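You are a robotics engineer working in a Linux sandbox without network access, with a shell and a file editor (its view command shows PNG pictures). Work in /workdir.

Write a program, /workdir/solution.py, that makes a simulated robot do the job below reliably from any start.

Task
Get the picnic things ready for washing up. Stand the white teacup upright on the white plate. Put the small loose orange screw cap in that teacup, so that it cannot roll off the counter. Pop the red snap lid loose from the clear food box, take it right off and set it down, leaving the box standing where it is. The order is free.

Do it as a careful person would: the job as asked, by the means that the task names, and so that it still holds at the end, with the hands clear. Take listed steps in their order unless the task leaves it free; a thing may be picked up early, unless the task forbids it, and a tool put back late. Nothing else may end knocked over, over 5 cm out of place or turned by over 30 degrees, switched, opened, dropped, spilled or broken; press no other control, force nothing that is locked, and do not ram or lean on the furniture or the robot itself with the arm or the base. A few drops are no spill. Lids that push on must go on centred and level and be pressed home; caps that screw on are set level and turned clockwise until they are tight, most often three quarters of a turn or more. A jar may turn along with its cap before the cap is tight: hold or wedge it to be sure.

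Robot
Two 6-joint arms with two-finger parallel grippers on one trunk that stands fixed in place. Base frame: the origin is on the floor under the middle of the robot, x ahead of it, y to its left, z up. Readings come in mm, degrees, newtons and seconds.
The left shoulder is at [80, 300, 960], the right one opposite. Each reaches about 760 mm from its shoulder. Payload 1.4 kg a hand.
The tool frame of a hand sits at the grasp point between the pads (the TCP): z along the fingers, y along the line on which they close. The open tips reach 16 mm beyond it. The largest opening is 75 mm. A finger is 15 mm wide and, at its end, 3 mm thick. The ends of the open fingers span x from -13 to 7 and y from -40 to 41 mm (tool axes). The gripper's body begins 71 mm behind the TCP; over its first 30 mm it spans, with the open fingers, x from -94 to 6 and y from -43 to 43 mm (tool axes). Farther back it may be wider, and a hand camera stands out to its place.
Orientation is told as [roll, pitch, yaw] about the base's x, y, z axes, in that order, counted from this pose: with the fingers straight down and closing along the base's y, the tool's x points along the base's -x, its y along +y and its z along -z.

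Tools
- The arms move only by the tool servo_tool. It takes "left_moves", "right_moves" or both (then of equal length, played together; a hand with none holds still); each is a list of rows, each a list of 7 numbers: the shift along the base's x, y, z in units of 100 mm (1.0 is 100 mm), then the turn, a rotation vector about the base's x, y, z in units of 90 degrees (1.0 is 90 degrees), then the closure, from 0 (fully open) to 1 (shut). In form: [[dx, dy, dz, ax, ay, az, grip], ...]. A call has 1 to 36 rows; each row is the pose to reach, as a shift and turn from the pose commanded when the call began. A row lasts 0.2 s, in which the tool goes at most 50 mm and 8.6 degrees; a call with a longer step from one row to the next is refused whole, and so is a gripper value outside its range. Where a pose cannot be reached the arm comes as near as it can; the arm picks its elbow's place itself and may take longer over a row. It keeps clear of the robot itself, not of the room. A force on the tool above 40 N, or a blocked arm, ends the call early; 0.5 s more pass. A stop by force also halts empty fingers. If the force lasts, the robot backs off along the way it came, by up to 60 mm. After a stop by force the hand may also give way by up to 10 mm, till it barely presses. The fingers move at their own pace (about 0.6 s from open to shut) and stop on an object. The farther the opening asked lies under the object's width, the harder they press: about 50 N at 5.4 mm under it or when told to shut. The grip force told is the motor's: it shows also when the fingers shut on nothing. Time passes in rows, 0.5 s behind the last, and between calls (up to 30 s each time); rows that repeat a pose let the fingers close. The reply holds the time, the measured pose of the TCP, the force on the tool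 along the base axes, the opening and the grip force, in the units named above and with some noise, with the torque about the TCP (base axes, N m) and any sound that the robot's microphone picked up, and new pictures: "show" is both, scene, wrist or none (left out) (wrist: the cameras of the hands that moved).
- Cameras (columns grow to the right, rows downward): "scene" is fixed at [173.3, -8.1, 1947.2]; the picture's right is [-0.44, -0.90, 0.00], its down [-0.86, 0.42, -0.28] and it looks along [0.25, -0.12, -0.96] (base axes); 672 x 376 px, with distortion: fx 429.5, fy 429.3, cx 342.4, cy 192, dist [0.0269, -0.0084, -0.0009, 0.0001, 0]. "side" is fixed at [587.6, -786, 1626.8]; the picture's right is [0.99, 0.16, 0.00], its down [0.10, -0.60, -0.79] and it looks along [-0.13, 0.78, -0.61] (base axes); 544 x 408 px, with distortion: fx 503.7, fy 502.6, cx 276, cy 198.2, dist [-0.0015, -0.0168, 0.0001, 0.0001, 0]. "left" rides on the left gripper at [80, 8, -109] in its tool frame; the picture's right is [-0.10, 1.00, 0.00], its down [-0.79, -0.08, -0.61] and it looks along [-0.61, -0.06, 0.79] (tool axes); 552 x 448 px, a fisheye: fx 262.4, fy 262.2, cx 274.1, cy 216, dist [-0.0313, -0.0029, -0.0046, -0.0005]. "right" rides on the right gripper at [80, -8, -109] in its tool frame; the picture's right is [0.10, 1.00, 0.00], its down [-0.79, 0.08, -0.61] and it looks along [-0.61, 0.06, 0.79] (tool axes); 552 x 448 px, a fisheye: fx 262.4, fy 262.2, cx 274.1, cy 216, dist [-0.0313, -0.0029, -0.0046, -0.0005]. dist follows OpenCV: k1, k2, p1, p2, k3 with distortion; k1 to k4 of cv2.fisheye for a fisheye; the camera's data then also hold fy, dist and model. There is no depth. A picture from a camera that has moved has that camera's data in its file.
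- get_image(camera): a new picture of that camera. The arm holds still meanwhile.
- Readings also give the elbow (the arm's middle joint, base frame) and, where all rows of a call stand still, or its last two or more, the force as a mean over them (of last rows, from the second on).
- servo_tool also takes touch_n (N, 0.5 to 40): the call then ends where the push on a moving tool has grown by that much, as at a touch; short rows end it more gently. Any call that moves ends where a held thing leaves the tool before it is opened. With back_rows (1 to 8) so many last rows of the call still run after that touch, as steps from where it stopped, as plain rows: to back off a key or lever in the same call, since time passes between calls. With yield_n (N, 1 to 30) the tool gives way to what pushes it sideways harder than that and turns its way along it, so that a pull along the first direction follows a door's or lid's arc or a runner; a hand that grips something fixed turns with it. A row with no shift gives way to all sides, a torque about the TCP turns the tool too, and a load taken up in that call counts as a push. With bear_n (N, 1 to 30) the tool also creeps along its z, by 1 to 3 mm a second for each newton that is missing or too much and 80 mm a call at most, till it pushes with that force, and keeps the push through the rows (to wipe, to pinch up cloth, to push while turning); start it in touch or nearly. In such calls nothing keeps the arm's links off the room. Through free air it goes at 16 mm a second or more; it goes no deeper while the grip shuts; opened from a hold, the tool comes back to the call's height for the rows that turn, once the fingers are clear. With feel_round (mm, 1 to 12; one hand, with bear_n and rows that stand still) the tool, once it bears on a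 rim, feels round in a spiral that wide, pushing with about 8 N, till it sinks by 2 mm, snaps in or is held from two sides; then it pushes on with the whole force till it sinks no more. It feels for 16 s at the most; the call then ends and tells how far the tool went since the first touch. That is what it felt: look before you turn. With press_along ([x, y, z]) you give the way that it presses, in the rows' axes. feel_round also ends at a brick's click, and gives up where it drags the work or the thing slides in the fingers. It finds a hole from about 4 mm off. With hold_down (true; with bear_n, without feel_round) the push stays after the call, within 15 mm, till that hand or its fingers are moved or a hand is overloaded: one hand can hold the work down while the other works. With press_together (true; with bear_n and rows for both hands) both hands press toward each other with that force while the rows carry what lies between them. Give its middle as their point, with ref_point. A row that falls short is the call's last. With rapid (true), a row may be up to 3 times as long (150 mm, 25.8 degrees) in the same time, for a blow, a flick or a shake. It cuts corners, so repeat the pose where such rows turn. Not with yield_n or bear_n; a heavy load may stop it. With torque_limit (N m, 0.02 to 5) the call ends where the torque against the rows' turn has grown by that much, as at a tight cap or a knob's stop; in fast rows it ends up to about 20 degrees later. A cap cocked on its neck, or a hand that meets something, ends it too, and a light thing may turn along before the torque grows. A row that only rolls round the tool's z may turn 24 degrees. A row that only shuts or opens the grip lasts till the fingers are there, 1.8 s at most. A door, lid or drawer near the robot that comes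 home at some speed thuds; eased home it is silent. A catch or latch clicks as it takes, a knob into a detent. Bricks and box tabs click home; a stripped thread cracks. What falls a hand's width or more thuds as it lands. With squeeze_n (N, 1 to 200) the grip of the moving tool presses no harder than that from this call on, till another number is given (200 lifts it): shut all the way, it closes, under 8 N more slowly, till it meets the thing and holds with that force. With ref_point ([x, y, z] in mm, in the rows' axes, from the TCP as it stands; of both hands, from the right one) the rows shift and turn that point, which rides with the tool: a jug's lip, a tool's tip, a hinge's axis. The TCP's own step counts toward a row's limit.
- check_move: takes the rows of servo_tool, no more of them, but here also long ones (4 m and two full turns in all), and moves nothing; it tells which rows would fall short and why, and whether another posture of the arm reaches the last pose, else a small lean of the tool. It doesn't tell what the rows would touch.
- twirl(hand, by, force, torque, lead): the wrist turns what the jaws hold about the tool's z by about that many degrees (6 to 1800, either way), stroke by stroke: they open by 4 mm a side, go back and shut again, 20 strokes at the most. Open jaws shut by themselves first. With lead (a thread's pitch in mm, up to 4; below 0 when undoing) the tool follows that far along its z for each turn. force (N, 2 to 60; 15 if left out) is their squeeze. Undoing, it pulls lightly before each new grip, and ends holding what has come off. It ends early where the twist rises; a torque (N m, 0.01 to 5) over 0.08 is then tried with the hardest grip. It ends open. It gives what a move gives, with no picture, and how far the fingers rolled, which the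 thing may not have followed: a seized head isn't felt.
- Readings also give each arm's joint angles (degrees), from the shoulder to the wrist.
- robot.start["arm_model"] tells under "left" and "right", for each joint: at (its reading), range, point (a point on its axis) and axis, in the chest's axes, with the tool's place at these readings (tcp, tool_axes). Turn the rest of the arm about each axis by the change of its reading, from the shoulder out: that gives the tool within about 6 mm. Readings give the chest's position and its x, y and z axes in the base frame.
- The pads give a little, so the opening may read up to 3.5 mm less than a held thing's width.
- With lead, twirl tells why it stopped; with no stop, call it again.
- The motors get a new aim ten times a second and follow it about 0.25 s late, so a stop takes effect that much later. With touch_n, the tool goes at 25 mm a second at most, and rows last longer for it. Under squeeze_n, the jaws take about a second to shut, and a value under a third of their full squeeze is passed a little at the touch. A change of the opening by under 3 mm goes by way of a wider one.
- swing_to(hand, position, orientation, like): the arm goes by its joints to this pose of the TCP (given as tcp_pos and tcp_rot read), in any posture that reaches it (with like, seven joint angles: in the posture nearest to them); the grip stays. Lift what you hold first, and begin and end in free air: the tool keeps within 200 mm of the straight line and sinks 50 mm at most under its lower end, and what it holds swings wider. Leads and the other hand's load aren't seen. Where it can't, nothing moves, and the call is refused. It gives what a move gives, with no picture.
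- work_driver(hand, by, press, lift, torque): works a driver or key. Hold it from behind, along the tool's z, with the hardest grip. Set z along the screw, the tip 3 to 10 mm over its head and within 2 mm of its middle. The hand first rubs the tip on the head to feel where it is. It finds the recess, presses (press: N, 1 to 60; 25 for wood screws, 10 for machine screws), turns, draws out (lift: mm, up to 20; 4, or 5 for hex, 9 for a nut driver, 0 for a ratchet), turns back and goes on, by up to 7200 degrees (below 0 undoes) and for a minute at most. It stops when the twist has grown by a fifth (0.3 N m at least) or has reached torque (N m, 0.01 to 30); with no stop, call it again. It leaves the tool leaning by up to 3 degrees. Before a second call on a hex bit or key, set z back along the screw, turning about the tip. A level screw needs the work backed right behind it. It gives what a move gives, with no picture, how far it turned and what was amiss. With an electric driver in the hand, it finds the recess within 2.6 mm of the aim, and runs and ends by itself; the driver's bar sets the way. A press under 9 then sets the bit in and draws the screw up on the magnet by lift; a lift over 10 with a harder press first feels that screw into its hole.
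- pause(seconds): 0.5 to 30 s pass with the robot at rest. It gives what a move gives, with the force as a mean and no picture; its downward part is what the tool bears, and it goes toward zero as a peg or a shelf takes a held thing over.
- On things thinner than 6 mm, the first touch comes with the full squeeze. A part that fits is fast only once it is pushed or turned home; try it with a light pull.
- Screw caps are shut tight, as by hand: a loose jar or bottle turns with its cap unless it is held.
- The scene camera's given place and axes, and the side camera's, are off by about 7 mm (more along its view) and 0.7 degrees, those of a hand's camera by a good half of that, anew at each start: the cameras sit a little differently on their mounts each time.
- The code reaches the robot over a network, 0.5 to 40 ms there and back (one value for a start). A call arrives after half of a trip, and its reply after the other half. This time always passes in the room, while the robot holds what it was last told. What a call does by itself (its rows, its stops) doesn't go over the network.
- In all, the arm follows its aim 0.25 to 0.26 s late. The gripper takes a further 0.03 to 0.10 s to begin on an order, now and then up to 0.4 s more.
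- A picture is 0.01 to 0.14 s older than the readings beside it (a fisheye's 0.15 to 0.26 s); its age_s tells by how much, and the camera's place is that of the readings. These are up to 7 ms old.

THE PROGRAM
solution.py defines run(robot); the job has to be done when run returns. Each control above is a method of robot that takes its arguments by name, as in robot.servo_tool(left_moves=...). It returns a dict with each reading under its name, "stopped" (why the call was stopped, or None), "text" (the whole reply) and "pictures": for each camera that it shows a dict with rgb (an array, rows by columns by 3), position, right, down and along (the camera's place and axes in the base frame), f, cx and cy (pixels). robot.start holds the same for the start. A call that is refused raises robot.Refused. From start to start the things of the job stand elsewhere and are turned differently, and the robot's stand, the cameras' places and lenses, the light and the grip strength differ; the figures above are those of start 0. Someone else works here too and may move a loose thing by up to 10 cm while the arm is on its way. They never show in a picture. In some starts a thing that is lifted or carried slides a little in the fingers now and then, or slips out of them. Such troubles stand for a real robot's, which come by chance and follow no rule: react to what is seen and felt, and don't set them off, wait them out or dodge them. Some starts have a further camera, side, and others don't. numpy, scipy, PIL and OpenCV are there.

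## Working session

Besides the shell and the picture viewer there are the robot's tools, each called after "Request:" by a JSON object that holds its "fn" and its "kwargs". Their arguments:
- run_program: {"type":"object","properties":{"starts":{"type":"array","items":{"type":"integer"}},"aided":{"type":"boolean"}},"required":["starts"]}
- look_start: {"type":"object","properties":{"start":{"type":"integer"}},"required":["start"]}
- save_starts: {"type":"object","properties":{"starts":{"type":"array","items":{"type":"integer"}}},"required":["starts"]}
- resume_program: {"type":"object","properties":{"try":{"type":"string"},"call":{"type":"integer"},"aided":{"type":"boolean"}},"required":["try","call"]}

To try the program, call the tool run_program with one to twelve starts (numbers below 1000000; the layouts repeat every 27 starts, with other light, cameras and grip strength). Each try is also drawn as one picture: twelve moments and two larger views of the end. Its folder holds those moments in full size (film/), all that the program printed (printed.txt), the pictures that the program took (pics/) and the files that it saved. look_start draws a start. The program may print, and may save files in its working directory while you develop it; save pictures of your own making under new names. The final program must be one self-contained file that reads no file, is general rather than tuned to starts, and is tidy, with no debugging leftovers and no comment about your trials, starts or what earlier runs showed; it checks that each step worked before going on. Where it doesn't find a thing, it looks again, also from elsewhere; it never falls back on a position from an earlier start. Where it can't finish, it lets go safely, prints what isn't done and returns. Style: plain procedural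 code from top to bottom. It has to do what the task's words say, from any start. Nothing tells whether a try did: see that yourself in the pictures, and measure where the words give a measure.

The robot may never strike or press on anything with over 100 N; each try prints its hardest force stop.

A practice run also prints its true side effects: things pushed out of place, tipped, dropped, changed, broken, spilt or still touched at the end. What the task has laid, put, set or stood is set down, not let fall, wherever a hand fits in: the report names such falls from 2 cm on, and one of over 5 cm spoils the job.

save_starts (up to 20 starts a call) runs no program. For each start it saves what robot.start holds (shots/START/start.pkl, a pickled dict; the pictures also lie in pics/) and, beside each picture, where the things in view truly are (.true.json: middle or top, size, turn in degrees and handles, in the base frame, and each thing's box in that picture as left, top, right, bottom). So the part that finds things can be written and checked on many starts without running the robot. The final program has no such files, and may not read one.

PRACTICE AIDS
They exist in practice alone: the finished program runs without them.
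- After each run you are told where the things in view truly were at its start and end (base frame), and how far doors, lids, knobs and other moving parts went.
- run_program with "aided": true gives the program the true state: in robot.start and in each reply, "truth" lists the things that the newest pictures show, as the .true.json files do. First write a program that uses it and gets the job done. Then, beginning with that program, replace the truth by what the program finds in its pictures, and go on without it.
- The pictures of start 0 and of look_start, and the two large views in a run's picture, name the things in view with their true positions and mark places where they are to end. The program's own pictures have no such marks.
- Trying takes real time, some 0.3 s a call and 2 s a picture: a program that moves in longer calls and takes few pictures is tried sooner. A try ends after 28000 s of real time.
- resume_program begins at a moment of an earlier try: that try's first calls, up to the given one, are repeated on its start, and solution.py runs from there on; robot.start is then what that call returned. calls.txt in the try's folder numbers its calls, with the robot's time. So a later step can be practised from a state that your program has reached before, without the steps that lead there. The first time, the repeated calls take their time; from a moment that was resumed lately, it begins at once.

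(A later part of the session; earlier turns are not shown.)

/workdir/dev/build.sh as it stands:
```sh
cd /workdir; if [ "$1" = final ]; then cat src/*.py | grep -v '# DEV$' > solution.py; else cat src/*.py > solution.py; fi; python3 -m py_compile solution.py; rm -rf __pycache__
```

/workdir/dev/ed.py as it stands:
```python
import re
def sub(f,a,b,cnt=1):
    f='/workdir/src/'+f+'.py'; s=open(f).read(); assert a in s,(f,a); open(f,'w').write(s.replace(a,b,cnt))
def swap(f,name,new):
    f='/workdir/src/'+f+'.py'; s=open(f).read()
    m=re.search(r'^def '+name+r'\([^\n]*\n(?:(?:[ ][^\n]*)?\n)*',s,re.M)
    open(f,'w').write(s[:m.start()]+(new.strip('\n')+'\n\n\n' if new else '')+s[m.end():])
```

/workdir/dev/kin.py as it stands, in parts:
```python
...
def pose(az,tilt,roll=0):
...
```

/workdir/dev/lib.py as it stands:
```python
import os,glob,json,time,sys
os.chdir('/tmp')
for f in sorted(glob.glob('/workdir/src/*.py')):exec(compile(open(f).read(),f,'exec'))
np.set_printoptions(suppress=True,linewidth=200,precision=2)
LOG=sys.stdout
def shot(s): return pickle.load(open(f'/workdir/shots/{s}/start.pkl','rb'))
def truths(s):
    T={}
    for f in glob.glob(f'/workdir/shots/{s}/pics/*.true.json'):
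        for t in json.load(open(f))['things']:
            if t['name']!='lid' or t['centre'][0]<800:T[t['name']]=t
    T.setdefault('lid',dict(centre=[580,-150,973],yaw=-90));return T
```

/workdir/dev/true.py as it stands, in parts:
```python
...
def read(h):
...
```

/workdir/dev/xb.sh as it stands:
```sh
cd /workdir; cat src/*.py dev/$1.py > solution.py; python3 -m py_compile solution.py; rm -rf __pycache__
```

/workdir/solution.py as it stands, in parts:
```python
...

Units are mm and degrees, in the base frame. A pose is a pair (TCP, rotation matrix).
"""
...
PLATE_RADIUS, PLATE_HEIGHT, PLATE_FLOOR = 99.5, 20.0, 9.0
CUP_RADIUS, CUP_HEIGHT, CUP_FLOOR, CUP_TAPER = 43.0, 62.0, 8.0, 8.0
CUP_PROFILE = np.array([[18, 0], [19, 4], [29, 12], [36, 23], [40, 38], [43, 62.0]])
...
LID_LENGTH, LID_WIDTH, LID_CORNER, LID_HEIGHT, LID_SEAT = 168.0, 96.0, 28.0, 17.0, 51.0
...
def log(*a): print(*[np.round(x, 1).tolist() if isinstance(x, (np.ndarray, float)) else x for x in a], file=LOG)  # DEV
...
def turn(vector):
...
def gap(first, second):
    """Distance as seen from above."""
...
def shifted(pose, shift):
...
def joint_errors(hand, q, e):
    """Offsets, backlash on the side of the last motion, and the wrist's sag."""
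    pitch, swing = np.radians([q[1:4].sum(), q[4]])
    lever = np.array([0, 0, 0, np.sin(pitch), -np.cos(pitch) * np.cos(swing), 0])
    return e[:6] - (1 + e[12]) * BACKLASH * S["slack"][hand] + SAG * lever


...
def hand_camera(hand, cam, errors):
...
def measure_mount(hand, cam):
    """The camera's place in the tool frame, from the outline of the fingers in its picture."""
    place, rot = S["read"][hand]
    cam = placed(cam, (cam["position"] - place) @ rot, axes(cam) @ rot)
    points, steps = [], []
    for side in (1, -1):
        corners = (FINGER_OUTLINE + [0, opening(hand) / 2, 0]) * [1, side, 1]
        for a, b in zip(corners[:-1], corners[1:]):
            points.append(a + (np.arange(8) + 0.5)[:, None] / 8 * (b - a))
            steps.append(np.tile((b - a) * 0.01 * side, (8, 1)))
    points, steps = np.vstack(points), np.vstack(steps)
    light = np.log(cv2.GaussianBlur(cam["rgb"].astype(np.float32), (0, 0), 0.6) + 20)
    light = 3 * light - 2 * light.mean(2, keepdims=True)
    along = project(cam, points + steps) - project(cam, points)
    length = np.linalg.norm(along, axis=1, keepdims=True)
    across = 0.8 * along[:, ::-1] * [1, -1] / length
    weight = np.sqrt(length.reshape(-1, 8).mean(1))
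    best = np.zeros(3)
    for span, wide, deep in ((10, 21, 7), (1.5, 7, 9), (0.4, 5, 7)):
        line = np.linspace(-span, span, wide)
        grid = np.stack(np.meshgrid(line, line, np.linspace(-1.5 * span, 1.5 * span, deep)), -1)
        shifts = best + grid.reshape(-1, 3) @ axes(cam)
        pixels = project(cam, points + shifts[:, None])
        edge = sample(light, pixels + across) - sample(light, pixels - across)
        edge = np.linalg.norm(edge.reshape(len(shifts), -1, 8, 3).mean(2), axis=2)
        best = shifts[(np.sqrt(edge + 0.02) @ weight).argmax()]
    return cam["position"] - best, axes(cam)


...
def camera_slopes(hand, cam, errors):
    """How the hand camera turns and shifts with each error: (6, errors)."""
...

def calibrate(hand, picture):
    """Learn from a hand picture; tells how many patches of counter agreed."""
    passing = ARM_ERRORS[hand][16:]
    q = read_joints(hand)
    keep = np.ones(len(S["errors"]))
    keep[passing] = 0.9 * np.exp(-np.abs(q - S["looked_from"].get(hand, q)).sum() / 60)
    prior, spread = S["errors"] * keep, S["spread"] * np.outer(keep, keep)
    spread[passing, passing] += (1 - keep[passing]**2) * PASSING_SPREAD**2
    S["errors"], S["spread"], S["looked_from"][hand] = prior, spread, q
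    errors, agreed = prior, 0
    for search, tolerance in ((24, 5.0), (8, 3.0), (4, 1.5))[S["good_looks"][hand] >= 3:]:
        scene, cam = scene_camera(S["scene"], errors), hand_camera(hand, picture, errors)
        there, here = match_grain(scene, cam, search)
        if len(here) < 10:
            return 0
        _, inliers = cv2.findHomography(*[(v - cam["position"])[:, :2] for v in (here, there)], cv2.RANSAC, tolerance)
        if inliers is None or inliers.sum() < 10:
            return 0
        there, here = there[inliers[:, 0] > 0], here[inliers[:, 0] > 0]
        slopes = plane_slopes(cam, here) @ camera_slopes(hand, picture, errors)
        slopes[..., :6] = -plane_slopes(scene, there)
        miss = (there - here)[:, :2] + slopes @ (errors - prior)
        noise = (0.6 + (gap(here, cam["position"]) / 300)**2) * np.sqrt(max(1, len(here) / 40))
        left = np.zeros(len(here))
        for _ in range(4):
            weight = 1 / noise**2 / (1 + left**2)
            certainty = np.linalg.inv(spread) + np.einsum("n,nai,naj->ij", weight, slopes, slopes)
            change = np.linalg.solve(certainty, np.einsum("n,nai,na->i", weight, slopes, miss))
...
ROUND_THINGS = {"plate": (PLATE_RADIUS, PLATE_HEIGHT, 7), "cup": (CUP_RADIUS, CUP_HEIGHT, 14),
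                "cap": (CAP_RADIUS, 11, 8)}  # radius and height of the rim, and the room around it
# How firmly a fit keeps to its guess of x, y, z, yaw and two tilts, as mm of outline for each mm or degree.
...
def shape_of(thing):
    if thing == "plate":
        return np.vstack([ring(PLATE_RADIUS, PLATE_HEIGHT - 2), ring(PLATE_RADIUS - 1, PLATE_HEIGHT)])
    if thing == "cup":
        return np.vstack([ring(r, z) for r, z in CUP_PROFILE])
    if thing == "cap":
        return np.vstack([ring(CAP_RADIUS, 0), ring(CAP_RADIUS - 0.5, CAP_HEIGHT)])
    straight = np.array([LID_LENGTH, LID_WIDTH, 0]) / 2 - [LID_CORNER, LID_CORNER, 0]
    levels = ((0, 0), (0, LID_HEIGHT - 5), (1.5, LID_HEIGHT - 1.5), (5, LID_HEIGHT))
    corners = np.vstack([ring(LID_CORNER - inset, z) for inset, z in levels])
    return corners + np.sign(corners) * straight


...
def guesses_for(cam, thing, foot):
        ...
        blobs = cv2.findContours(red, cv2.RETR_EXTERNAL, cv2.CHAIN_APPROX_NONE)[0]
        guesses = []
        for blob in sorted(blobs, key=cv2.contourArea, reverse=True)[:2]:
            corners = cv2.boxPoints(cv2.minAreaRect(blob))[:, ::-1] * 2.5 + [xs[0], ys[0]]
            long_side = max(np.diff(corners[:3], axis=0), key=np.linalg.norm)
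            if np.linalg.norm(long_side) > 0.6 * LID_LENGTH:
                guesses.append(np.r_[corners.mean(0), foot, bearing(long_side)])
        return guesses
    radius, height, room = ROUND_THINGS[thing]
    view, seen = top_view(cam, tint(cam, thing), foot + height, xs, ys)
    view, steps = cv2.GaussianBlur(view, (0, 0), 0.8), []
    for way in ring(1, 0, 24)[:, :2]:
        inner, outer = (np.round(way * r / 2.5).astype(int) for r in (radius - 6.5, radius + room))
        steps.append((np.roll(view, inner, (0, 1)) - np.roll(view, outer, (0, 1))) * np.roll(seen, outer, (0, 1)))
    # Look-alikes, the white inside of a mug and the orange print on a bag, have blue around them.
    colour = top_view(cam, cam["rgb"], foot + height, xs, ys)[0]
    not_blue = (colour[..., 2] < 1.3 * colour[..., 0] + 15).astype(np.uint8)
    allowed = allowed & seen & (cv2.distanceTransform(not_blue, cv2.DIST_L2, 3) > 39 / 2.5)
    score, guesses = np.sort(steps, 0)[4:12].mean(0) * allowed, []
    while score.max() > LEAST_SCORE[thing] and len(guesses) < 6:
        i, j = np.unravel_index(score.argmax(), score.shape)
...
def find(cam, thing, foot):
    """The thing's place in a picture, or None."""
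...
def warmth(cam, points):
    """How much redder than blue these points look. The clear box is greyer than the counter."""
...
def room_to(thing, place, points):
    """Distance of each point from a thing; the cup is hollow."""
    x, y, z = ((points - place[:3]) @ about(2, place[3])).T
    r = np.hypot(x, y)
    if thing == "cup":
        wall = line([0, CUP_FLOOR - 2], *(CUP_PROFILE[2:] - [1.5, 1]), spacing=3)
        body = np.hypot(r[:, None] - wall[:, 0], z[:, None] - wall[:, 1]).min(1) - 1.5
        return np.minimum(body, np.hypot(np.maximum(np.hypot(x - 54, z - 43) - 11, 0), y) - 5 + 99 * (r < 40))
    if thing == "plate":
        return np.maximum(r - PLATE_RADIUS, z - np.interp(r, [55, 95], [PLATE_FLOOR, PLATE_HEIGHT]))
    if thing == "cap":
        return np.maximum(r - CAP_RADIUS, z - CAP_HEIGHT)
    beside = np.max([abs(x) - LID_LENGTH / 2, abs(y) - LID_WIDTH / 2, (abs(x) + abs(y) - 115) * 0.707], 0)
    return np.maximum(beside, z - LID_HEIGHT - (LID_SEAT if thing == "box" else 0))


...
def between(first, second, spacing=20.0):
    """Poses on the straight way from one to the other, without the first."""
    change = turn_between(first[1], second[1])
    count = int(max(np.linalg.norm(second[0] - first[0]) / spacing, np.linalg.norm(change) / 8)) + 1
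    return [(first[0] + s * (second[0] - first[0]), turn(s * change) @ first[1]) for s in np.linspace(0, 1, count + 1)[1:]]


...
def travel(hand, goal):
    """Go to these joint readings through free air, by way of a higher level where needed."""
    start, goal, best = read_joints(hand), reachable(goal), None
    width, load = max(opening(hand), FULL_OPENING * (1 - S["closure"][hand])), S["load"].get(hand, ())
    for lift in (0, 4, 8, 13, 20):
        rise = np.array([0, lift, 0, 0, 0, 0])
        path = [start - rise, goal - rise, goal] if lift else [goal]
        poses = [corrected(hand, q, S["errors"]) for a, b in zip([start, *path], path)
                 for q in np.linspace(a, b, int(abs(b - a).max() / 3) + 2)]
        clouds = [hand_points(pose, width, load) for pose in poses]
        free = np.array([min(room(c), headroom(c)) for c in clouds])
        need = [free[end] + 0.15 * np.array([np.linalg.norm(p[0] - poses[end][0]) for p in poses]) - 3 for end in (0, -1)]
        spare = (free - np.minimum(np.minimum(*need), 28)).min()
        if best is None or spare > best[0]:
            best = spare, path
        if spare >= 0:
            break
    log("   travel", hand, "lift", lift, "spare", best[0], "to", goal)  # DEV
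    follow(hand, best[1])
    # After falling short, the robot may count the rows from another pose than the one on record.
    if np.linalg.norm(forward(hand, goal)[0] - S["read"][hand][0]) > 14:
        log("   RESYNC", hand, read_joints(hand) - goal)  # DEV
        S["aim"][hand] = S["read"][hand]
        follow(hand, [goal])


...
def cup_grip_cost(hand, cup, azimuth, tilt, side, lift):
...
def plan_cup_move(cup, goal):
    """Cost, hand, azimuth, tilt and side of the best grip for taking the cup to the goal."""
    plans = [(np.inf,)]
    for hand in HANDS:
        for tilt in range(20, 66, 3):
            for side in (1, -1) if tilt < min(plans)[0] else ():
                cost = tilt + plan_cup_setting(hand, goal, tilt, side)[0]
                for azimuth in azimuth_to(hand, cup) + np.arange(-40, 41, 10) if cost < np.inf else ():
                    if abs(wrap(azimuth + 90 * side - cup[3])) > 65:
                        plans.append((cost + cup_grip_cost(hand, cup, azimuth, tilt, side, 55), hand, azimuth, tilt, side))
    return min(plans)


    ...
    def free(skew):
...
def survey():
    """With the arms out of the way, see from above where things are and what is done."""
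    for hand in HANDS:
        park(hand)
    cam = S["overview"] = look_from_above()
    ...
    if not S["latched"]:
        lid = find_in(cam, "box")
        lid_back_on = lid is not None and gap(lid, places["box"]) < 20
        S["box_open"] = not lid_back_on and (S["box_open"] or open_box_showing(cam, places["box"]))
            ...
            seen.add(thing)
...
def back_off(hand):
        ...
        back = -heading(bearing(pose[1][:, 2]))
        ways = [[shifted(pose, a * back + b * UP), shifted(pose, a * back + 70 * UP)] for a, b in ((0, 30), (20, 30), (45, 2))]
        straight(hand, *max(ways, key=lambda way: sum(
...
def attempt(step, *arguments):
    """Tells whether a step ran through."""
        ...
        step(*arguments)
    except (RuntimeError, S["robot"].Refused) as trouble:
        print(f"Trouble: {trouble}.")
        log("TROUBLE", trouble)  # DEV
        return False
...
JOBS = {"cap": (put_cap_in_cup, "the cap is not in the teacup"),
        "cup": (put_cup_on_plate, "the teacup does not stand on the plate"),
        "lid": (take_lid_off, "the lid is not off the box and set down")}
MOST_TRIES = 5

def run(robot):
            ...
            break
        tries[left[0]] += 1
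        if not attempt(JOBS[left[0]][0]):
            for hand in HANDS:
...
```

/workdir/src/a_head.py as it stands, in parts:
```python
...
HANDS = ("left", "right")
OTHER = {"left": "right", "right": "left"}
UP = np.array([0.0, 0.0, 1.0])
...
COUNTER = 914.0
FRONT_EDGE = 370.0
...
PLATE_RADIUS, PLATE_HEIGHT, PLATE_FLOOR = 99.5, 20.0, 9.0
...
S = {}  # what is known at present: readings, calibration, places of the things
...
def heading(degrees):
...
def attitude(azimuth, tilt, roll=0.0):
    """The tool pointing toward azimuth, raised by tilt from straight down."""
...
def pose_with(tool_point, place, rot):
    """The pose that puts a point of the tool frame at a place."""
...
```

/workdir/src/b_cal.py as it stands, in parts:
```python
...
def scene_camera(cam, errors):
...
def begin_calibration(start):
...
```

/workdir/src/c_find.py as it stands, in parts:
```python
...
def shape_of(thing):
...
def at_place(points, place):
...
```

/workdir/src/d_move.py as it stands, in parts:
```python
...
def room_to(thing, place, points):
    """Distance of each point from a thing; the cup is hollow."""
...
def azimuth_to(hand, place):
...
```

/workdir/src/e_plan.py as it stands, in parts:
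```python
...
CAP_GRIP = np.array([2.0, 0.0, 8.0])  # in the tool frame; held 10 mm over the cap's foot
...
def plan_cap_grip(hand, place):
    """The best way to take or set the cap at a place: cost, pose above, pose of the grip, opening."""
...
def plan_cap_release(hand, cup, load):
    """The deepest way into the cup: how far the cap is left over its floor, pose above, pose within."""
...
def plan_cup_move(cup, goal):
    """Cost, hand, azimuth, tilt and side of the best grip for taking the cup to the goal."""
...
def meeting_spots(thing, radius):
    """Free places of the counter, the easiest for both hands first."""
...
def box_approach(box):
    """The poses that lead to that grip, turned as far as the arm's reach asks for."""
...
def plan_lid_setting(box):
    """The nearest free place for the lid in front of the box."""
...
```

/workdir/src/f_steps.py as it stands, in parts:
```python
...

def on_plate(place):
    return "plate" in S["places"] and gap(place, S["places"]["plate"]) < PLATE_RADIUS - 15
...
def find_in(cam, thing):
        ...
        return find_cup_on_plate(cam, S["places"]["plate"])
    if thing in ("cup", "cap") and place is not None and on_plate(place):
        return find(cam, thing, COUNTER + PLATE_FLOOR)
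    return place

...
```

```bash
cd /workdir && nproc && cat > dev/mc.py <<'E'
exec(open('/workdir/dev/lib.py').read())
import multiprocessing as mp
LOG=open('/dev/null','w')
RAD={'cap':14,'cup':50,'plate':100}
def job(s):
    st=shot(s);T=truths(s);S.clear();begin_calibration(st);cam=S['overview']=scene_camera(st['pictures']['scene'],S['errors'])
    S['errors'][6:]=0
    base={}
    for k,n in (('plate','side plate'),('cup','teacup'),('cap','orange bottle cap'),('box','food box')):
        t=T[n];c=np.array(t['centre'][:2])-(12.5*heading(t['yaw'])[:2] if k=='cup' else 0);base[k]=np.r_[c,COUNTER,t['yaw']]
    rng=np.random.default_rng(s);out=[]
    for th in sys.argv[1].split(','):
        n=0
        while n<int(sys.argv[2]):
            P={k:v.copy() for k,v in base.items()};P[th][:3]+=rng.uniform(50,100)*heading(rng.uniform(0,360))
            pts=at_place(shape_of('lid' if th=='box' else th),P[th]);S['places']=P
            if pts[:,0].min()<FRONT_EDGE-25 or pts[:,0].max()>750 or min(room_to(o,P[o],pts*[1,1,0]+[0,0,COUNTER+z]).min() for o in P if o!=th for z in (5,55))<6 or any(room_to(th,P[th],P[o][None,:3]+[0,0,3]).min()<0 for o in P if o!=th):continue
            n+=1;out.append((s,th,P[th][:2].round().tolist(),chain(P)))
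    return out
exec(open('/workdir/dev/chain.py').read())
with mp.Pool(os.cpu_count()) as p:R=sum(p.map(job,range(27)),[])
import collections
print(collections.Counter((r[1],r[3]) for r in R).most_common())
for r in R:
    if 'X' in r[3]:print(r)
E
cat > dev/chain.py <<'E'
def chain(P):
    res=[];cup,cap=P['cup'],P['cap']
    trial = pose_with(CAP_GRIP, 10 * UP, attitude(0, 30));load = (shape_of("cap")[::4] - trial[0]) @ trial[1]
    grips = {hand: plan_cap_grip(hand, cap) for hand in HANDS}
    drops = {hand: (plan_cap_release(hand, cup, load) or [np.inf])[0] for hand in HANDS}
    hand = min(HANDS, key=lambda h: drops[h] + (0 if grips[h] else 6))
    if drops[hand]==np.inf:res.append('Xdrop')
    elif drops[hand]>16:res.append('Xhigh')
    if not any(grips.values()):res.append('Xgrip')
    elif grips[hand] is None:
        try:
            if not any(plan_cap_grip(OTHER[hand],sp) and plan_cap_grip(hand,sp) for sp in meeting_spots('cap',55)[:60:3]):res.append('Xpass')
        except RuntimeError:res.append('Xpass')
    P.pop('cap');goal=P['plate']+[0,0,PLATE_FLOOR,0]
    if plan_cup_move(cup,goal)[0]>=76:
        try:
            sp=meeting_spots('cup',72)[0];pl=plan_cup_move(cup,sp)
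            if pl[0]==np.inf:res.append('Xcup1')
            else:
                sp[3]=cup[3]+azimuth_to(pl[1],sp)-pl[2];P['cup']=sp
                if plan_cup_move(sp,goal)[0]==np.inf:res.append('Xcup2')
        except RuntimeError:res.append('Xspot')
    P['cup']=goal
    try:box_approach(P['box'])
    except RuntimeError:res.append('Xpop')
    try:plan_lid_setting(P['box'])
    except RuntimeError:res.append('Xlid')
    return ' '.join(res)
E
export OMP_NUM_THREADS=1; time python3 dev/mc.py cap,cup,plate,box 4 | cut -c1-900
```

```text
2
[(('plate', ''), 108), (('cap', ''), 107), (('cup', ''), 103), (('box', ''), 49), (('box', 'Xpop'), 31), (('box', 'Xlid'), 27), (('cup', 'Xhigh'), 5), (('box', 'Xgrip Xlid'), 1), (('cap', 'Xgrip'), 1)]
(0, 'box', [660.0, -292.0], 'Xpop')
(0, 'box', [519.0, -265.0], 'Xlid')
(0, 'box', [645.0, -280.0], 'Xpop')
(2, 'box', [648.0, -161.0], 'Xpop')
(3, 'cup', [678.0, 251.0], 'Xhigh')
(3, 'box', [530.0, -277.0], 'Xlid')
(4, 'box', [652.0, -269.0], 'Xpop')
(4, 'box', [532.0, -309.0], 'Xlid')
(4, 'box', [496.0, -298.0], 'Xlid')
(5, 'cup', [658.0, 268.0], 'Xhigh')
(5, 'box', [626.0, -321.0], 'Xpop')
(5, 'box', [610.0, -345.0], 'Xpop')
(5, 'box', [645.0, -321.0], 'Xpop')
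(5, 'box', [644.0, -327.0], 'Xpop')
(6, 'box', [634.0, -346.0], 'Xpop')
(6, 'box', [628.0, -345.0], 'Xpop')
(6, 'box', [616.0, -340.0], 'Xpop')
(6, 'box', [652.0, -356.0], 'Xpop')
(7, 'box', [648.0, -248.0], 'Xpop')
(8, 'box', [544.0, -209.0], 'Xlid')
(8, 'box', [511.0, -251.0], 'Xlid')
(9, 'box', [658.0, -208.0], 'Xpop')
(9, 'box', [539.0, -328.0], 'Xlid')
(9, 'box', [657.0, -211.0], 'Xpop')
(10, 'box', [615.0, -343.0], 'Xpop')
(11, 'box', [537.0, -181.0], 'Xlid')
(11, 'box', [673.0, -134.0], 'Xpop')
(12, 'box', [638.0, -270.0], 'Xpop')
(12, 'box', [484.0, -235.0], 'Xlid')
(12, 'box', [485.0, -250.0], 'Xlid')
(13, 'box', [653.0, -125.0], 'Xpop')
(13, 'box', [500.0, -127.0], 'Xgrip Xlid')
(13, 'box', [535.0, -184.0], 'Xlid')
(14, 'box', [526.0, -120.0], 'Xlid')
(15, 'box', [640.0, -265.0], 'Xpop')
(15, 'box', [501.0, -152.0], 'Xlid')
(16, 'box', [573.0, -403.0], 'Xpop')
(16, 'box', [607.0, -429.0], 'Xpop')
(16, 'box', [637.0, -359.0], 'Xpop')
(16, 'box', [657.0, -403.0], 'Xpop')
(17, 'box', [539.0, -305.0], 'Xlid')
(17, 'box', [501.0, -203.0], 'Xlid')
(17, 'box', [499.0, -260.0], 'Xlid')
(18, 'cup', [660.0, 150.0], 'Xhigh')
(18, 'cup', [684.0, 227.0], 'Xhigh')
(18, 'box', [541.0, -195.0], 'Xlid')
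(18, 'box', [670.0, -285.0], 'Xpop')
(19, 'box', [659.0, -293.0], 'Xpop')
(19, 'box', [532.0, -288.0], 'Xlid')
(19, 'box', [515.0, -240.0], 'Xlid')
(20, 'box', [532.0, -253.0], 'Xlid')
(20, 'box', [650.0, -152.0], 'Xpop')
(20, 'box', [521.0, -230.0], 'Xlid')
(21, 'box', [516.0, -154.0], 'Xlid')
(22, 'cap', [646.0, -138.0], 'Xgrip')
(22, 'box', [524.0, -269.0], 'Xlid')
(24, 'cup', [653.0, 170.0], 'Xhigh')
(24, 'box', [655.0, -207.0], 'Xpop')
(24, 'box', [510.0, -230.0], 'Xlid')
(24, 'box', [502.0, -305.0], 'Xlid')
(25, 'box', [545.0, -288.0], 'Xlid')
(25, 'box', [504.0, -294.0], 'Xlid')
(26, 'box', [650.0, -184.0], 'Xpop')
(26, 'box', [660.0, -152.0], 'Xpop')
(26, 'box', [672.0, -149.0], 'Xpop')
real	8m25.323s
user	14m56.513s
sys	0m2.103s
```

```bash
cd /workdir && python3 - <<'E'
exec(open('dev/ed.py').read())
swap('f_steps','on_plate','''def ground_under(place):
    """The height of the counter or the plate at a place."""
    out = gap(place, S["places"]["plate"]) if "plate" in S["places"] else np.inf
    return COUNTER + (np.interp(out, *PLATE_SLOPE) if out < PLATE_RADIUS else 0)
''')
sub('f_steps','''    if thing in ("cup", "cap") and place is not None and on_plate(place):
        return find(cam, thing, COUNTER + PLATE_FLOOR)
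''','''    if thing in ("cup", "cap") and place is not None and ground_under(place) > COUNTER:
        return find(cam, thing, ground_under(place))
''')
sub('a_head','''CUP_RADIUS, CUP_HEIGHT,''','''PLATE_SLOPE = [55.0, 95.0], [PLATE_FLOOR, PLATE_HEIGHT]  # radii, and the heights there
CUP_RADIUS, CUP_HEIGHT,''')
sub('d_move','np.interp(r, [55, 95], [PLATE_FLOOR, PLATE_HEIGHT])','np.interp(r, *PLATE_SLOPE)')
sub('z_run','gap(lid, places["box"]) < 20','gap(lid, places["box"]) < LID_WIDTH / 2')
sub('z_run','''    except (RuntimeError, S["robot"].Refused) as trouble:''','''    except Exception as trouble:''')
sub('z_run','''        log("TROUBLE", trouble)  # DEV''','''        log("TROUBLE", trouble, "" if isinstance(trouble, RuntimeError) else __import__("traceback").format_exc())  # DEV''')
sub('z_run','MOST_TRIES = 5','TRIES_IN_A_ROW, MOST_TRIES = 3, 6')
sub('z_run','''        tries[left[0]] += 1
        if not attempt(JOBS[left[0]][0]):''','''        job = min(left, key=lambda job: tries[job] // TRIES_IN_A_ROW)
        tries[job] += 1
        if not attempt(JOBS[job][0]):''')
E
grep -n "on_plate(" src/*.py; sed -n '/^def ground_under/,/^def seek/p' src/f_steps.py; sh dev/xb.sh x6; tail -22 solution.py | head -5
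```

```text
src/c_find.py:188:def find_cup_on_plate(cam, plate):
src/f_steps.py:43:        return find_cup_on_plate(cam, S["places"]["plate"])
src/f_steps.py:278:def put_cup_on_plate():
src/f_steps.py:280:    if cup_stands_on_plate():
src/f_steps.py:289:def cup_stands_on_plate():
src/z_run.py:19:    done["cup"] = {"cup", "plate"} <= seen and cup_stands_on_plate()
def ground_under(place):
    """The height of the counter or the plate at a place."""
    out = gap(place, S["places"]["plate"]) if "plate" in S["places"] else np.inf
    return COUNTER + (np.interp(out, *PLATE_SLOPE) if out < PLATE_RADIUS else 0)


def box_under(lid):
    return np.r_[lid[:2], COUNTER, lid[3]]


def find_in(cam, thing):
    """The place of a thing in a picture, or None. The box is found by its lid."""
    if thing == "box":
        place = find(cam, "lid", COUNTER + LID_SEAT)
        return None if place is None else box_under(place)
    place = find(cam, thing, COUNTER + (LID_FLAPS if thing == "lid" else 0))
    if thing == "cup" and place is None and "plate" in S["places"] and cam is S["overview"]:
        return find_cup_on_plate(cam, S["places"]["plate"])
    if thing in ("cup", "cap") and place is not None and ground_under(place) > COUNTER:
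        return find(cam, thing, ground_under(place))
    return place


def seek(thing):
        attempt(survey)
    for job, (_, lack) in JOBS.items():
        if not S["done"][job]:
            print(f"Not done: {lack}.")
_send = send
```

Request:
{"fn": "run_program", "kwargs": {"starts": [58,61], "aided": true}}

```text
start 58: the program ran to its end; ended at 272 s after 174 calls; force stops 0; side effects: none; picture: runs/055_start58/film.png
truly, at the start (base frame, mm): teacup middle [522.0, 211.0, 945.0], turned -142.0 degrees; side plate middle [558.0, 15.0, 924.0], turned -82.0 degrees; orange bottle cap middle [464.0, -189.0, 922.0], turned 20.0 degrees; food box middle [580.0, -250.0, 944.0], turned -90.0 degrees; blue snack bag middle [482.0, 606.0, 940.0], turned 166.0 degrees; lid middle [580.0, -250.0, 973.0], turned -90.0 degrees; towel drawer middle [629.0, 399.0, 783.0], slid to -0.0 (shut 0.0, open 450.0)
truly, at the end (base frame, mm): teacup middle [549.0, 12.0, 951.0], turned -141.0 degrees; side plate middle [558.0, 15.0, 924.0], turned -82.0 degrees; orange bottle cap middle [556.0, 19.0, 935.0], turned -44.0 degrees; food box middle [581.0, -244.0, 944.0], turned -90.0 degrees; blue snack bag middle [482.0, 606.0, 940.0], turned 166.0 degrees; lid middle [452.0, -213.0, 927.0], turned -89.0 degrees
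truly, parts that move: towel drawer slides from 0 (shut) to 450 (open) mm: -0 at the start, -0 to -0 on the way, -0 at the end; kettle switch turns from 0 (shut) to 14 (open) degrees: 0 at the start, 0 to 0 on the way, 0 at the end; kettle lid turns from 0 (shut) to 82 (open) degrees: -0 at the start, -0 to -0 on the way, -0 at the end; kitchen scale tare button slides from 0 (shut) to 2 (open) mm: -0 at the start, -0 to -0 on the way, -0 at the end; toaster browning dial turns from 0 (shut) to 250 (open) degrees: 100 at the start, 100 to 100 on the way, 100 at the end; toaster cancel button slides from 0 (shut) to 2 (open) mm: -0 at the start, -0 to -0 on the way, -0 at the end
Trouble: the left arm was stopped: out of reach.
Trouble: the left arm was stopped: out of reach.
Trouble: the left arm was stopped: out of reach.
Trouble: the right arm was stopped: out of reach.

start 61: the program ran to its end; ended at 280 s after 179 calls; force stops 0; side effects: none; picture: runs/055_start61/film.png
truly, at the start (base frame, mm): teacup middle [520.0, 261.0, 945.0], turned 80.0 degrees; side plate middle [497.0, 22.0, 924.0], turned 67.0 degrees; orange bottle cap middle [458.0, -195.0, 922.0], turned -107.0 degrees; food box middle [580.0, -250.0, 944.0], turned -90.0 degrees; blue snack bag middle [482.0, 606.0, 940.0], turned 166.0 degrees; lid middle [580.0, -250.0, 973.0], turned -90.0 degrees; towel drawer middle [629.0, 399.0, 783.0], slid to -0.0 (shut 0.0, open 450.0)
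truly, at the end (base frame, mm): teacup middle [504.0, 30.0, 951.0], turned 25.0 degrees; side plate middle [497.0, 22.0, 924.0], turned 67.0 degrees; orange bottle cap middle [492.0, 27.0, 935.0], turned 117.0 degrees; food box middle [581.0, -250.0, 944.0], turned -92.0 degrees; lid middle [449.0, -321.0, 927.0], turned -87.0 degrees; blue snack bag middle [482.0, 606.0, 940.0], turned 166.0 degrees
truly, parts that move: towel drawer slides from 0 (shut) to 450 (open) mm: -0 at the start, -0 to -0 on the way, -0 at the end; kettle switch turns from 0 (shut) to 14 (open) degrees: 0 at the start, 0 to 0 on the way, 0 at the end; kettle lid turns from 0 (shut) to 82 (open) degrees: -0 at the start, -0 to -0 on the way, -0 at the end; kitchen scale tare button slides from 0 (shut) to 2 (open) mm: -0 at the start, -0 to -0 on the way, -0 at the end; toaster cancel button slides from 0 (shut) to 2 (open) mm: -0 at the start, -0 to -0 on the way, -0 at the end; toaster browning dial turns from 0 (shut) to 250 (open) degrees: 100 at the start, 100 to 100 on the way, 100 at the end
Trouble: the left arm was stopped: out of reach.
Trouble: the left arm was stopped: out of reach.
Trouble: the left arm was stopped: out of reach.
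Trouble: the right arm was stopped: out of reach.
```

```bash
cd /workdir && cp -r src dev/src_bak6 && sh dev/build.sh final && wc solution.py && grep -n "DEV\|log(\|pickle\|truth\|open(\|keep(\|start [0-9]\|trial" solution.py; cat > dev/lint.py <<'E'
import ast,re,builtins
src=open('/workdir/solution.py').read();t=ast.parse(src)
loads={n.id for n in ast.walk(t) if isinstance(n,ast.Name) and isinstance(n.ctx,ast.Load)}
top=set()
for n in t.body:
    if isinstance(n,ast.FunctionDef):top.add(n.name)
    elif isinstance(n,ast.Assign):top|={x.id for g in n.targets for x in ast.walk(g) if isinstance(x,ast.Name)}
    elif isinstance(n,(ast.Import,ast.ImportFrom)):top|={a.asname or a.name for a in n.names}
print('unused top',top-loads)
for f in t.body:
    if isinstance(f,ast.FunctionDef):
        st={n.id for n in ast.walk(f) if isinstance(n,ast.Name) and isinstance(n.ctx,ast.Store)}|{n.arg for n in ast.walk(f) if isinstance(n,ast.arg)}|{n.name for n in ast.walk(f) if isinstance(n,(ast.FunctionDef,ast.ExceptHandler)) and n is not f}
        ld={n.id for n in ast.walk(f) if isinstance(n,ast.Name) and isinstance(n.ctx,ast.Load)}
        if st-ld-{'_'}:print(f.name,'unused',st-ld-{'_'})
        if ld-st-top-set(dir(builtins)):print(f.name,'UNDEFINED',ld-st-top-set(dir(builtins)))
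        if st&top:print(f.name,'shadows',st&top)
print('long',[(i+1,len(l)) for i,l in enumerate(src.split('\n')) if len(l)>120])
print('blank3',[src[:m.start()].count('\n')+1 for m in re.finditer(r'\n\n\n\n',src)], 'tight',[src[:m.start()].count('\n')+2 for m in re.finditer(r'[^\n]\n\n?def ',src)])
print('S keys',sorted(set(re.findall(r'S\["(\w+)"\]',src))))
E
python3 dev/lint.py
```

```text
 1535  8636 66921 solution.py
253:    light = np.log(cv2.GaussianBlur(cam["rgb"].astype(np.float32), (0, 0), 0.6) + 20)
274:    light = np.log(gray + 8) * weight
430:    r, g, b = np.log(red + 12), np.log(green + 12), np.log(blue + 12)
433:        strength = np.log(np.maximum(np.minimum(red - blue, 2.5 * (green - blue) + 20), 0) + 15)
588:    colour = np.log(sample(cam["rgb"], project(cam, points)) + 10.0)
936:    warmth = np.log((view[..., 0] + 5) / (view[..., 2] + 5))
1161:    trial = pose_with(CAP_GRIP, 10 * UP, attitude(0, 30))
1162:    load = (shape_of("cap")[::4] - trial[0]) @ trial[1]
unused top {'run'}
joint_errors shadows {'lever'}
measure_mount shadows {'line'}
calibrate shadows {'picture'}
shape_of shadows {'straight'}
guesses_for shadows {'room'}
free_spots shadows {'warmth'}
long [(739, 123), (768, 122), (927, 123), (1475, 127)]
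blank3 [] tight [48, 123, 609, 1025, 1108, 1197, 1288, 1441]
S keys ['aim', 'box_open', 'closure', 'cup_passed', 'done', 'errors', 'friction', 'good_looks', 'latched', 'load', 'looked_from', 'mount', 'overview', 'places', 'read', 'reply', 'riding', 'robot', 'scene', 'slack', 'spread', 'taken', 'tries']
```

```bash
cd /workdir && python3 - <<'E'
exec(open('dev/ed.py').read())
sub('b_cal','''    lever = np.array([0, 0, 0, np.sin(pitch)''','''    moment = np.array([0, 0, 0, np.sin(pitch)''')
sub('b_cal','SAG * lever','SAG * moment')
sub('b_cal','''        line = np.linspace(-span, span, wide)
        grid = np.stack(np.meshgrid(line, line,''','''        ticks = np.linspace(-span, span, wide)
        grid = np.stack(np.meshgrid(ticks, ticks,''')
sub('b_cal','def calibrate(hand, picture):','def calibrate(hand, shot):')
sub('b_cal','hand_camera(hand, picture, errors)','hand_camera(hand, shot, errors)')
sub('b_cal','camera_slopes(hand, picture, errors)','camera_slopes(hand, shot, errors)')
sub('c_find','''    straight = np.array([LID_LENGTH''','''    half_sides = np.array([LID_LENGTH''')
sub('c_find','np.sign(corners) * straight','np.sign(corners) * half_sides')
sub('c_find','radius, height, room = ROUND_THINGS[thing]','radius, height, margin = ROUND_THINGS[thing]')
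sub('c_find','radius + room))','radius + margin))')
sub('c_find','and the room around it','and the margin around it')
sub('e_plan','''    warmth = np.log((view[..., 0] + 5) / (view[..., 2] + 5))
    bare = seen & (warmth > 0.4 * np.median(warmth[seen]))''','''    brown = np.log((view[..., 0] + 5) / (view[..., 2] + 5))
    bare = seen & (brown > 0.4 * np.median(brown[seen]))''')
sub('f_steps','''    trial = pose_with(CAP_GRIP, 10 * UP, attitude(0, 30))
    load = (shape_of("cap")[::4] - trial[0]) @ trial[1]''','''    usual_grip = pose_with(CAP_GRIP, 10 * UP, attitude(0, 30))
    load = (shape_of("cap")[::4] - usual_grip[0]) @ usual_grip[1]''')
sub('d_move','''    return [(first[0] + s * (second[0] - first[0]), turn(s * change) @ first[1]) for s in np.linspace(0, 1, count + 1)[1:]]''','''    shares = np.linspace(0, 1, count + 1)[1:]
    return [(first[0] + s * (second[0] - first[0]), turn(s * change) @ first[1]) for s in shares]''')
sub('d_move','''        need = [free[end] + 0.15 * np.array([np.linalg.norm(p[0] - poses[end][0]) for p in poses]) - 3 for end in (0, -1)]''','''        track = np.array([pose[0] for pose in poses])
        need = [free[end] + 0.15 * np.linalg.norm(track - track[end], axis=1) - 3 for end in (0, -1)]''')
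sub('e_plan','''                        plans.append((cost + cup_grip_cost(hand, cup, azimuth, tilt, side, 55), hand, azimuth, tilt, side))''','''                        taking = cup_grip_cost(hand, cup, azimuth, tilt, side, 55)
                        plans.append((cost + taking, hand, azimuth, tilt, side))''')
sub('z_run','''        ways = [[shifted(pose, a * back + b * UP), shifted(pose, a * back + 70 * UP)] for a, b in ((0, 30), (20, 30), (45, 2))]''','''        ways = [[shifted(pose, out * back + up * UP), shifted(pose, out * back + 70 * UP)]
                for out, up in ((0, 30), (20, 30), (45, 2))]''')
sub('a_head','''Units are mm and degrees, in the base frame. A pose is a pair (TCP, rotation matrix).''','''The things are found from above and checked by the hand's camera before each grip. The cap goes
into the cup, the cup is carried by its wall, and the lid is levered loose and lifted by its rim.
After each step a picture from above tells what is done; what is not is tried again.

Units are mm and degrees, in the base frame. A pose is a pair (TCP, rotation matrix).''')
E
sh dev/build.sh final && python3 dev/lint.py && sed -n '1430,1545p' solution.py
```

```text
unused top {'run'}
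long []
blank3 [] tight [52, 127, 613, 1032, 1115, 1204, 1295, 1448]
S keys ['aim', 'box_open', 'closure', 'cup_passed', 'done', 'errors', 'friction', 'good_looks', 'latched', 'load', 'looked_from', 'mount', 'overview', 'places', 'read', 'reply', 'riding', 'robot', 'scene', 'slack', 'spread', 'taken', 'tries']
def take_lid_off():
    hand = "right"
    if S["box_open"]:
        seek("lid")
        if not lid_lies_clear():
            raise RuntimeError("the lid lies against the box")
        S["done"]["lid"] = True
        return
    seek("box")
    plan_lid_setting(S["places"]["box"])
    if S["latched"]:
        pop_lid(hand)
    lid = take_lid(hand)
    S["box_open"] = True
    set_lid_down(hand, plan_lid_setting(lid))


# ---------------------------------------------------------------- the whole job

def survey():
    """With the arms out of the way, see from above where things are and what is done."""
    for hand in HANDS:
        park(hand)
    cam = S["overview"] = look_from_above()
    places, done, seen = S["places"], S["done"], set()
    if not S["latched"]:
        lid = find_in(cam, "box")
        lid_back_on = lid is not None and gap(lid, places["box"]) < LID_WIDTH / 2
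        S["box_open"] = not lid_back_on and (S["box_open"] or open_box_showing(cam, places["box"]))
    for thing in ("plate", "cup", "cap", "lid" if S["box_open"] else "box"):
        place = find_in(cam, thing)
        if place is not None:
            places[thing] = place
            seen.add(thing)
    done["cup"] = {"cup", "plate"} <= seen and cup_stands_on_plate()
    if "cup" in seen and cap_in_cup(cam, places["cup"]):
        done["cap"] = True
        places.pop("cap", None)
    elif "cap" in seen:
        done["cap"] = False
    if "lid" in seen:
        done["lid"] = lid_lies_clear()
    elif not S["box_open"]:
        places.pop("lid", None)


def back_off(hand):
    """Leave the things by the way that has the most room."""
    pose = true_pose(hand)
    cloud = hand_points(pose, opening(hand))
    if room(cloud) < 25 or headroom(cloud) < CUP_HEIGHT + 10:
        back = -heading(bearing(pose[1][:, 2]))
        ways = [[shifted(pose, out * back + up * UP), shifted(pose, out * back + 70 * UP)]
                for out, up in ((0, 30), (20, 30), (45, 2))]
        straight(hand, *max(ways, key=lambda way: sum(
            min(room(hand_points(p, opening(hand))) - 4, 0) for p in between(pose, way[0], 5) + between(*way, 5))))


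def put_back(hand):
    """Set what the hand holds down where it was taken."""
    if hand in S["load"] and opening(hand) > LEAST_HOLD["cup"]:
        thing, place, pose = S["taken"][hand]
        if gap(pose[0], true_pose(hand)[0]) > 15:
            if thing == "cup":
                carry(hand, shifted(pose, CUP_LIFT * UP))
            else:
                travel(hand, joints_for(hand, shifted(pose, LID_LIFT * UP)))
        straight(hand, shifted(pose, -2 * UP), speed=7)
        if thing == "lid":
            S["box_open"] = False
        else:
            S["places"][thing] = place


def loosen(hand):
    if S["closure"][hand] == 1 or S["reply"][hand + "_finger_force"] > 2:
        let_go(hand, min(FULL_OPENING, opening(hand) + 20))


def attempt(step, *arguments):
    """Tells whether a step ran through."""
    try:
        step(*arguments)
    except Exception as trouble:
        print(f"Trouble: {trouble}.")
        return False
    return True


JOBS = {"cap": (put_cap_in_cup, "the cap is not in the teacup"),
        "cup": (put_cup_on_plate, "the teacup does not stand on the plate"),
        "lid": (take_lid_off, "the lid is not off the box and set down")}
TRIES_IN_A_ROW, MOST_TRIES = 3, 6


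def run(robot):
    begin(robot)
    tries = dict.fromkeys(JOBS, 0)
    S.update(tries=tries, done=dict.fromkeys(JOBS, False), box_open=False, cup_passed=False)
    attempt(survey)
    while True:
        left = [job for job in JOBS if not S["done"][job] and tries[job] < MOST_TRIES]
        if not left:
            break
        job = min(left, key=lambda job: tries[job] // TRIES_IN_A_ROW)
        tries[job] += 1
        if not attempt(JOBS[job][0]):
            for hand in HANDS:
                for step in (put_back, loosen, back_off):
                    attempt(step, hand)
        attempt(survey)
    for job, (_, lack) in JOBS.items():
        if not S["done"][job]:
            print(f"Not done: {lack}.")
```

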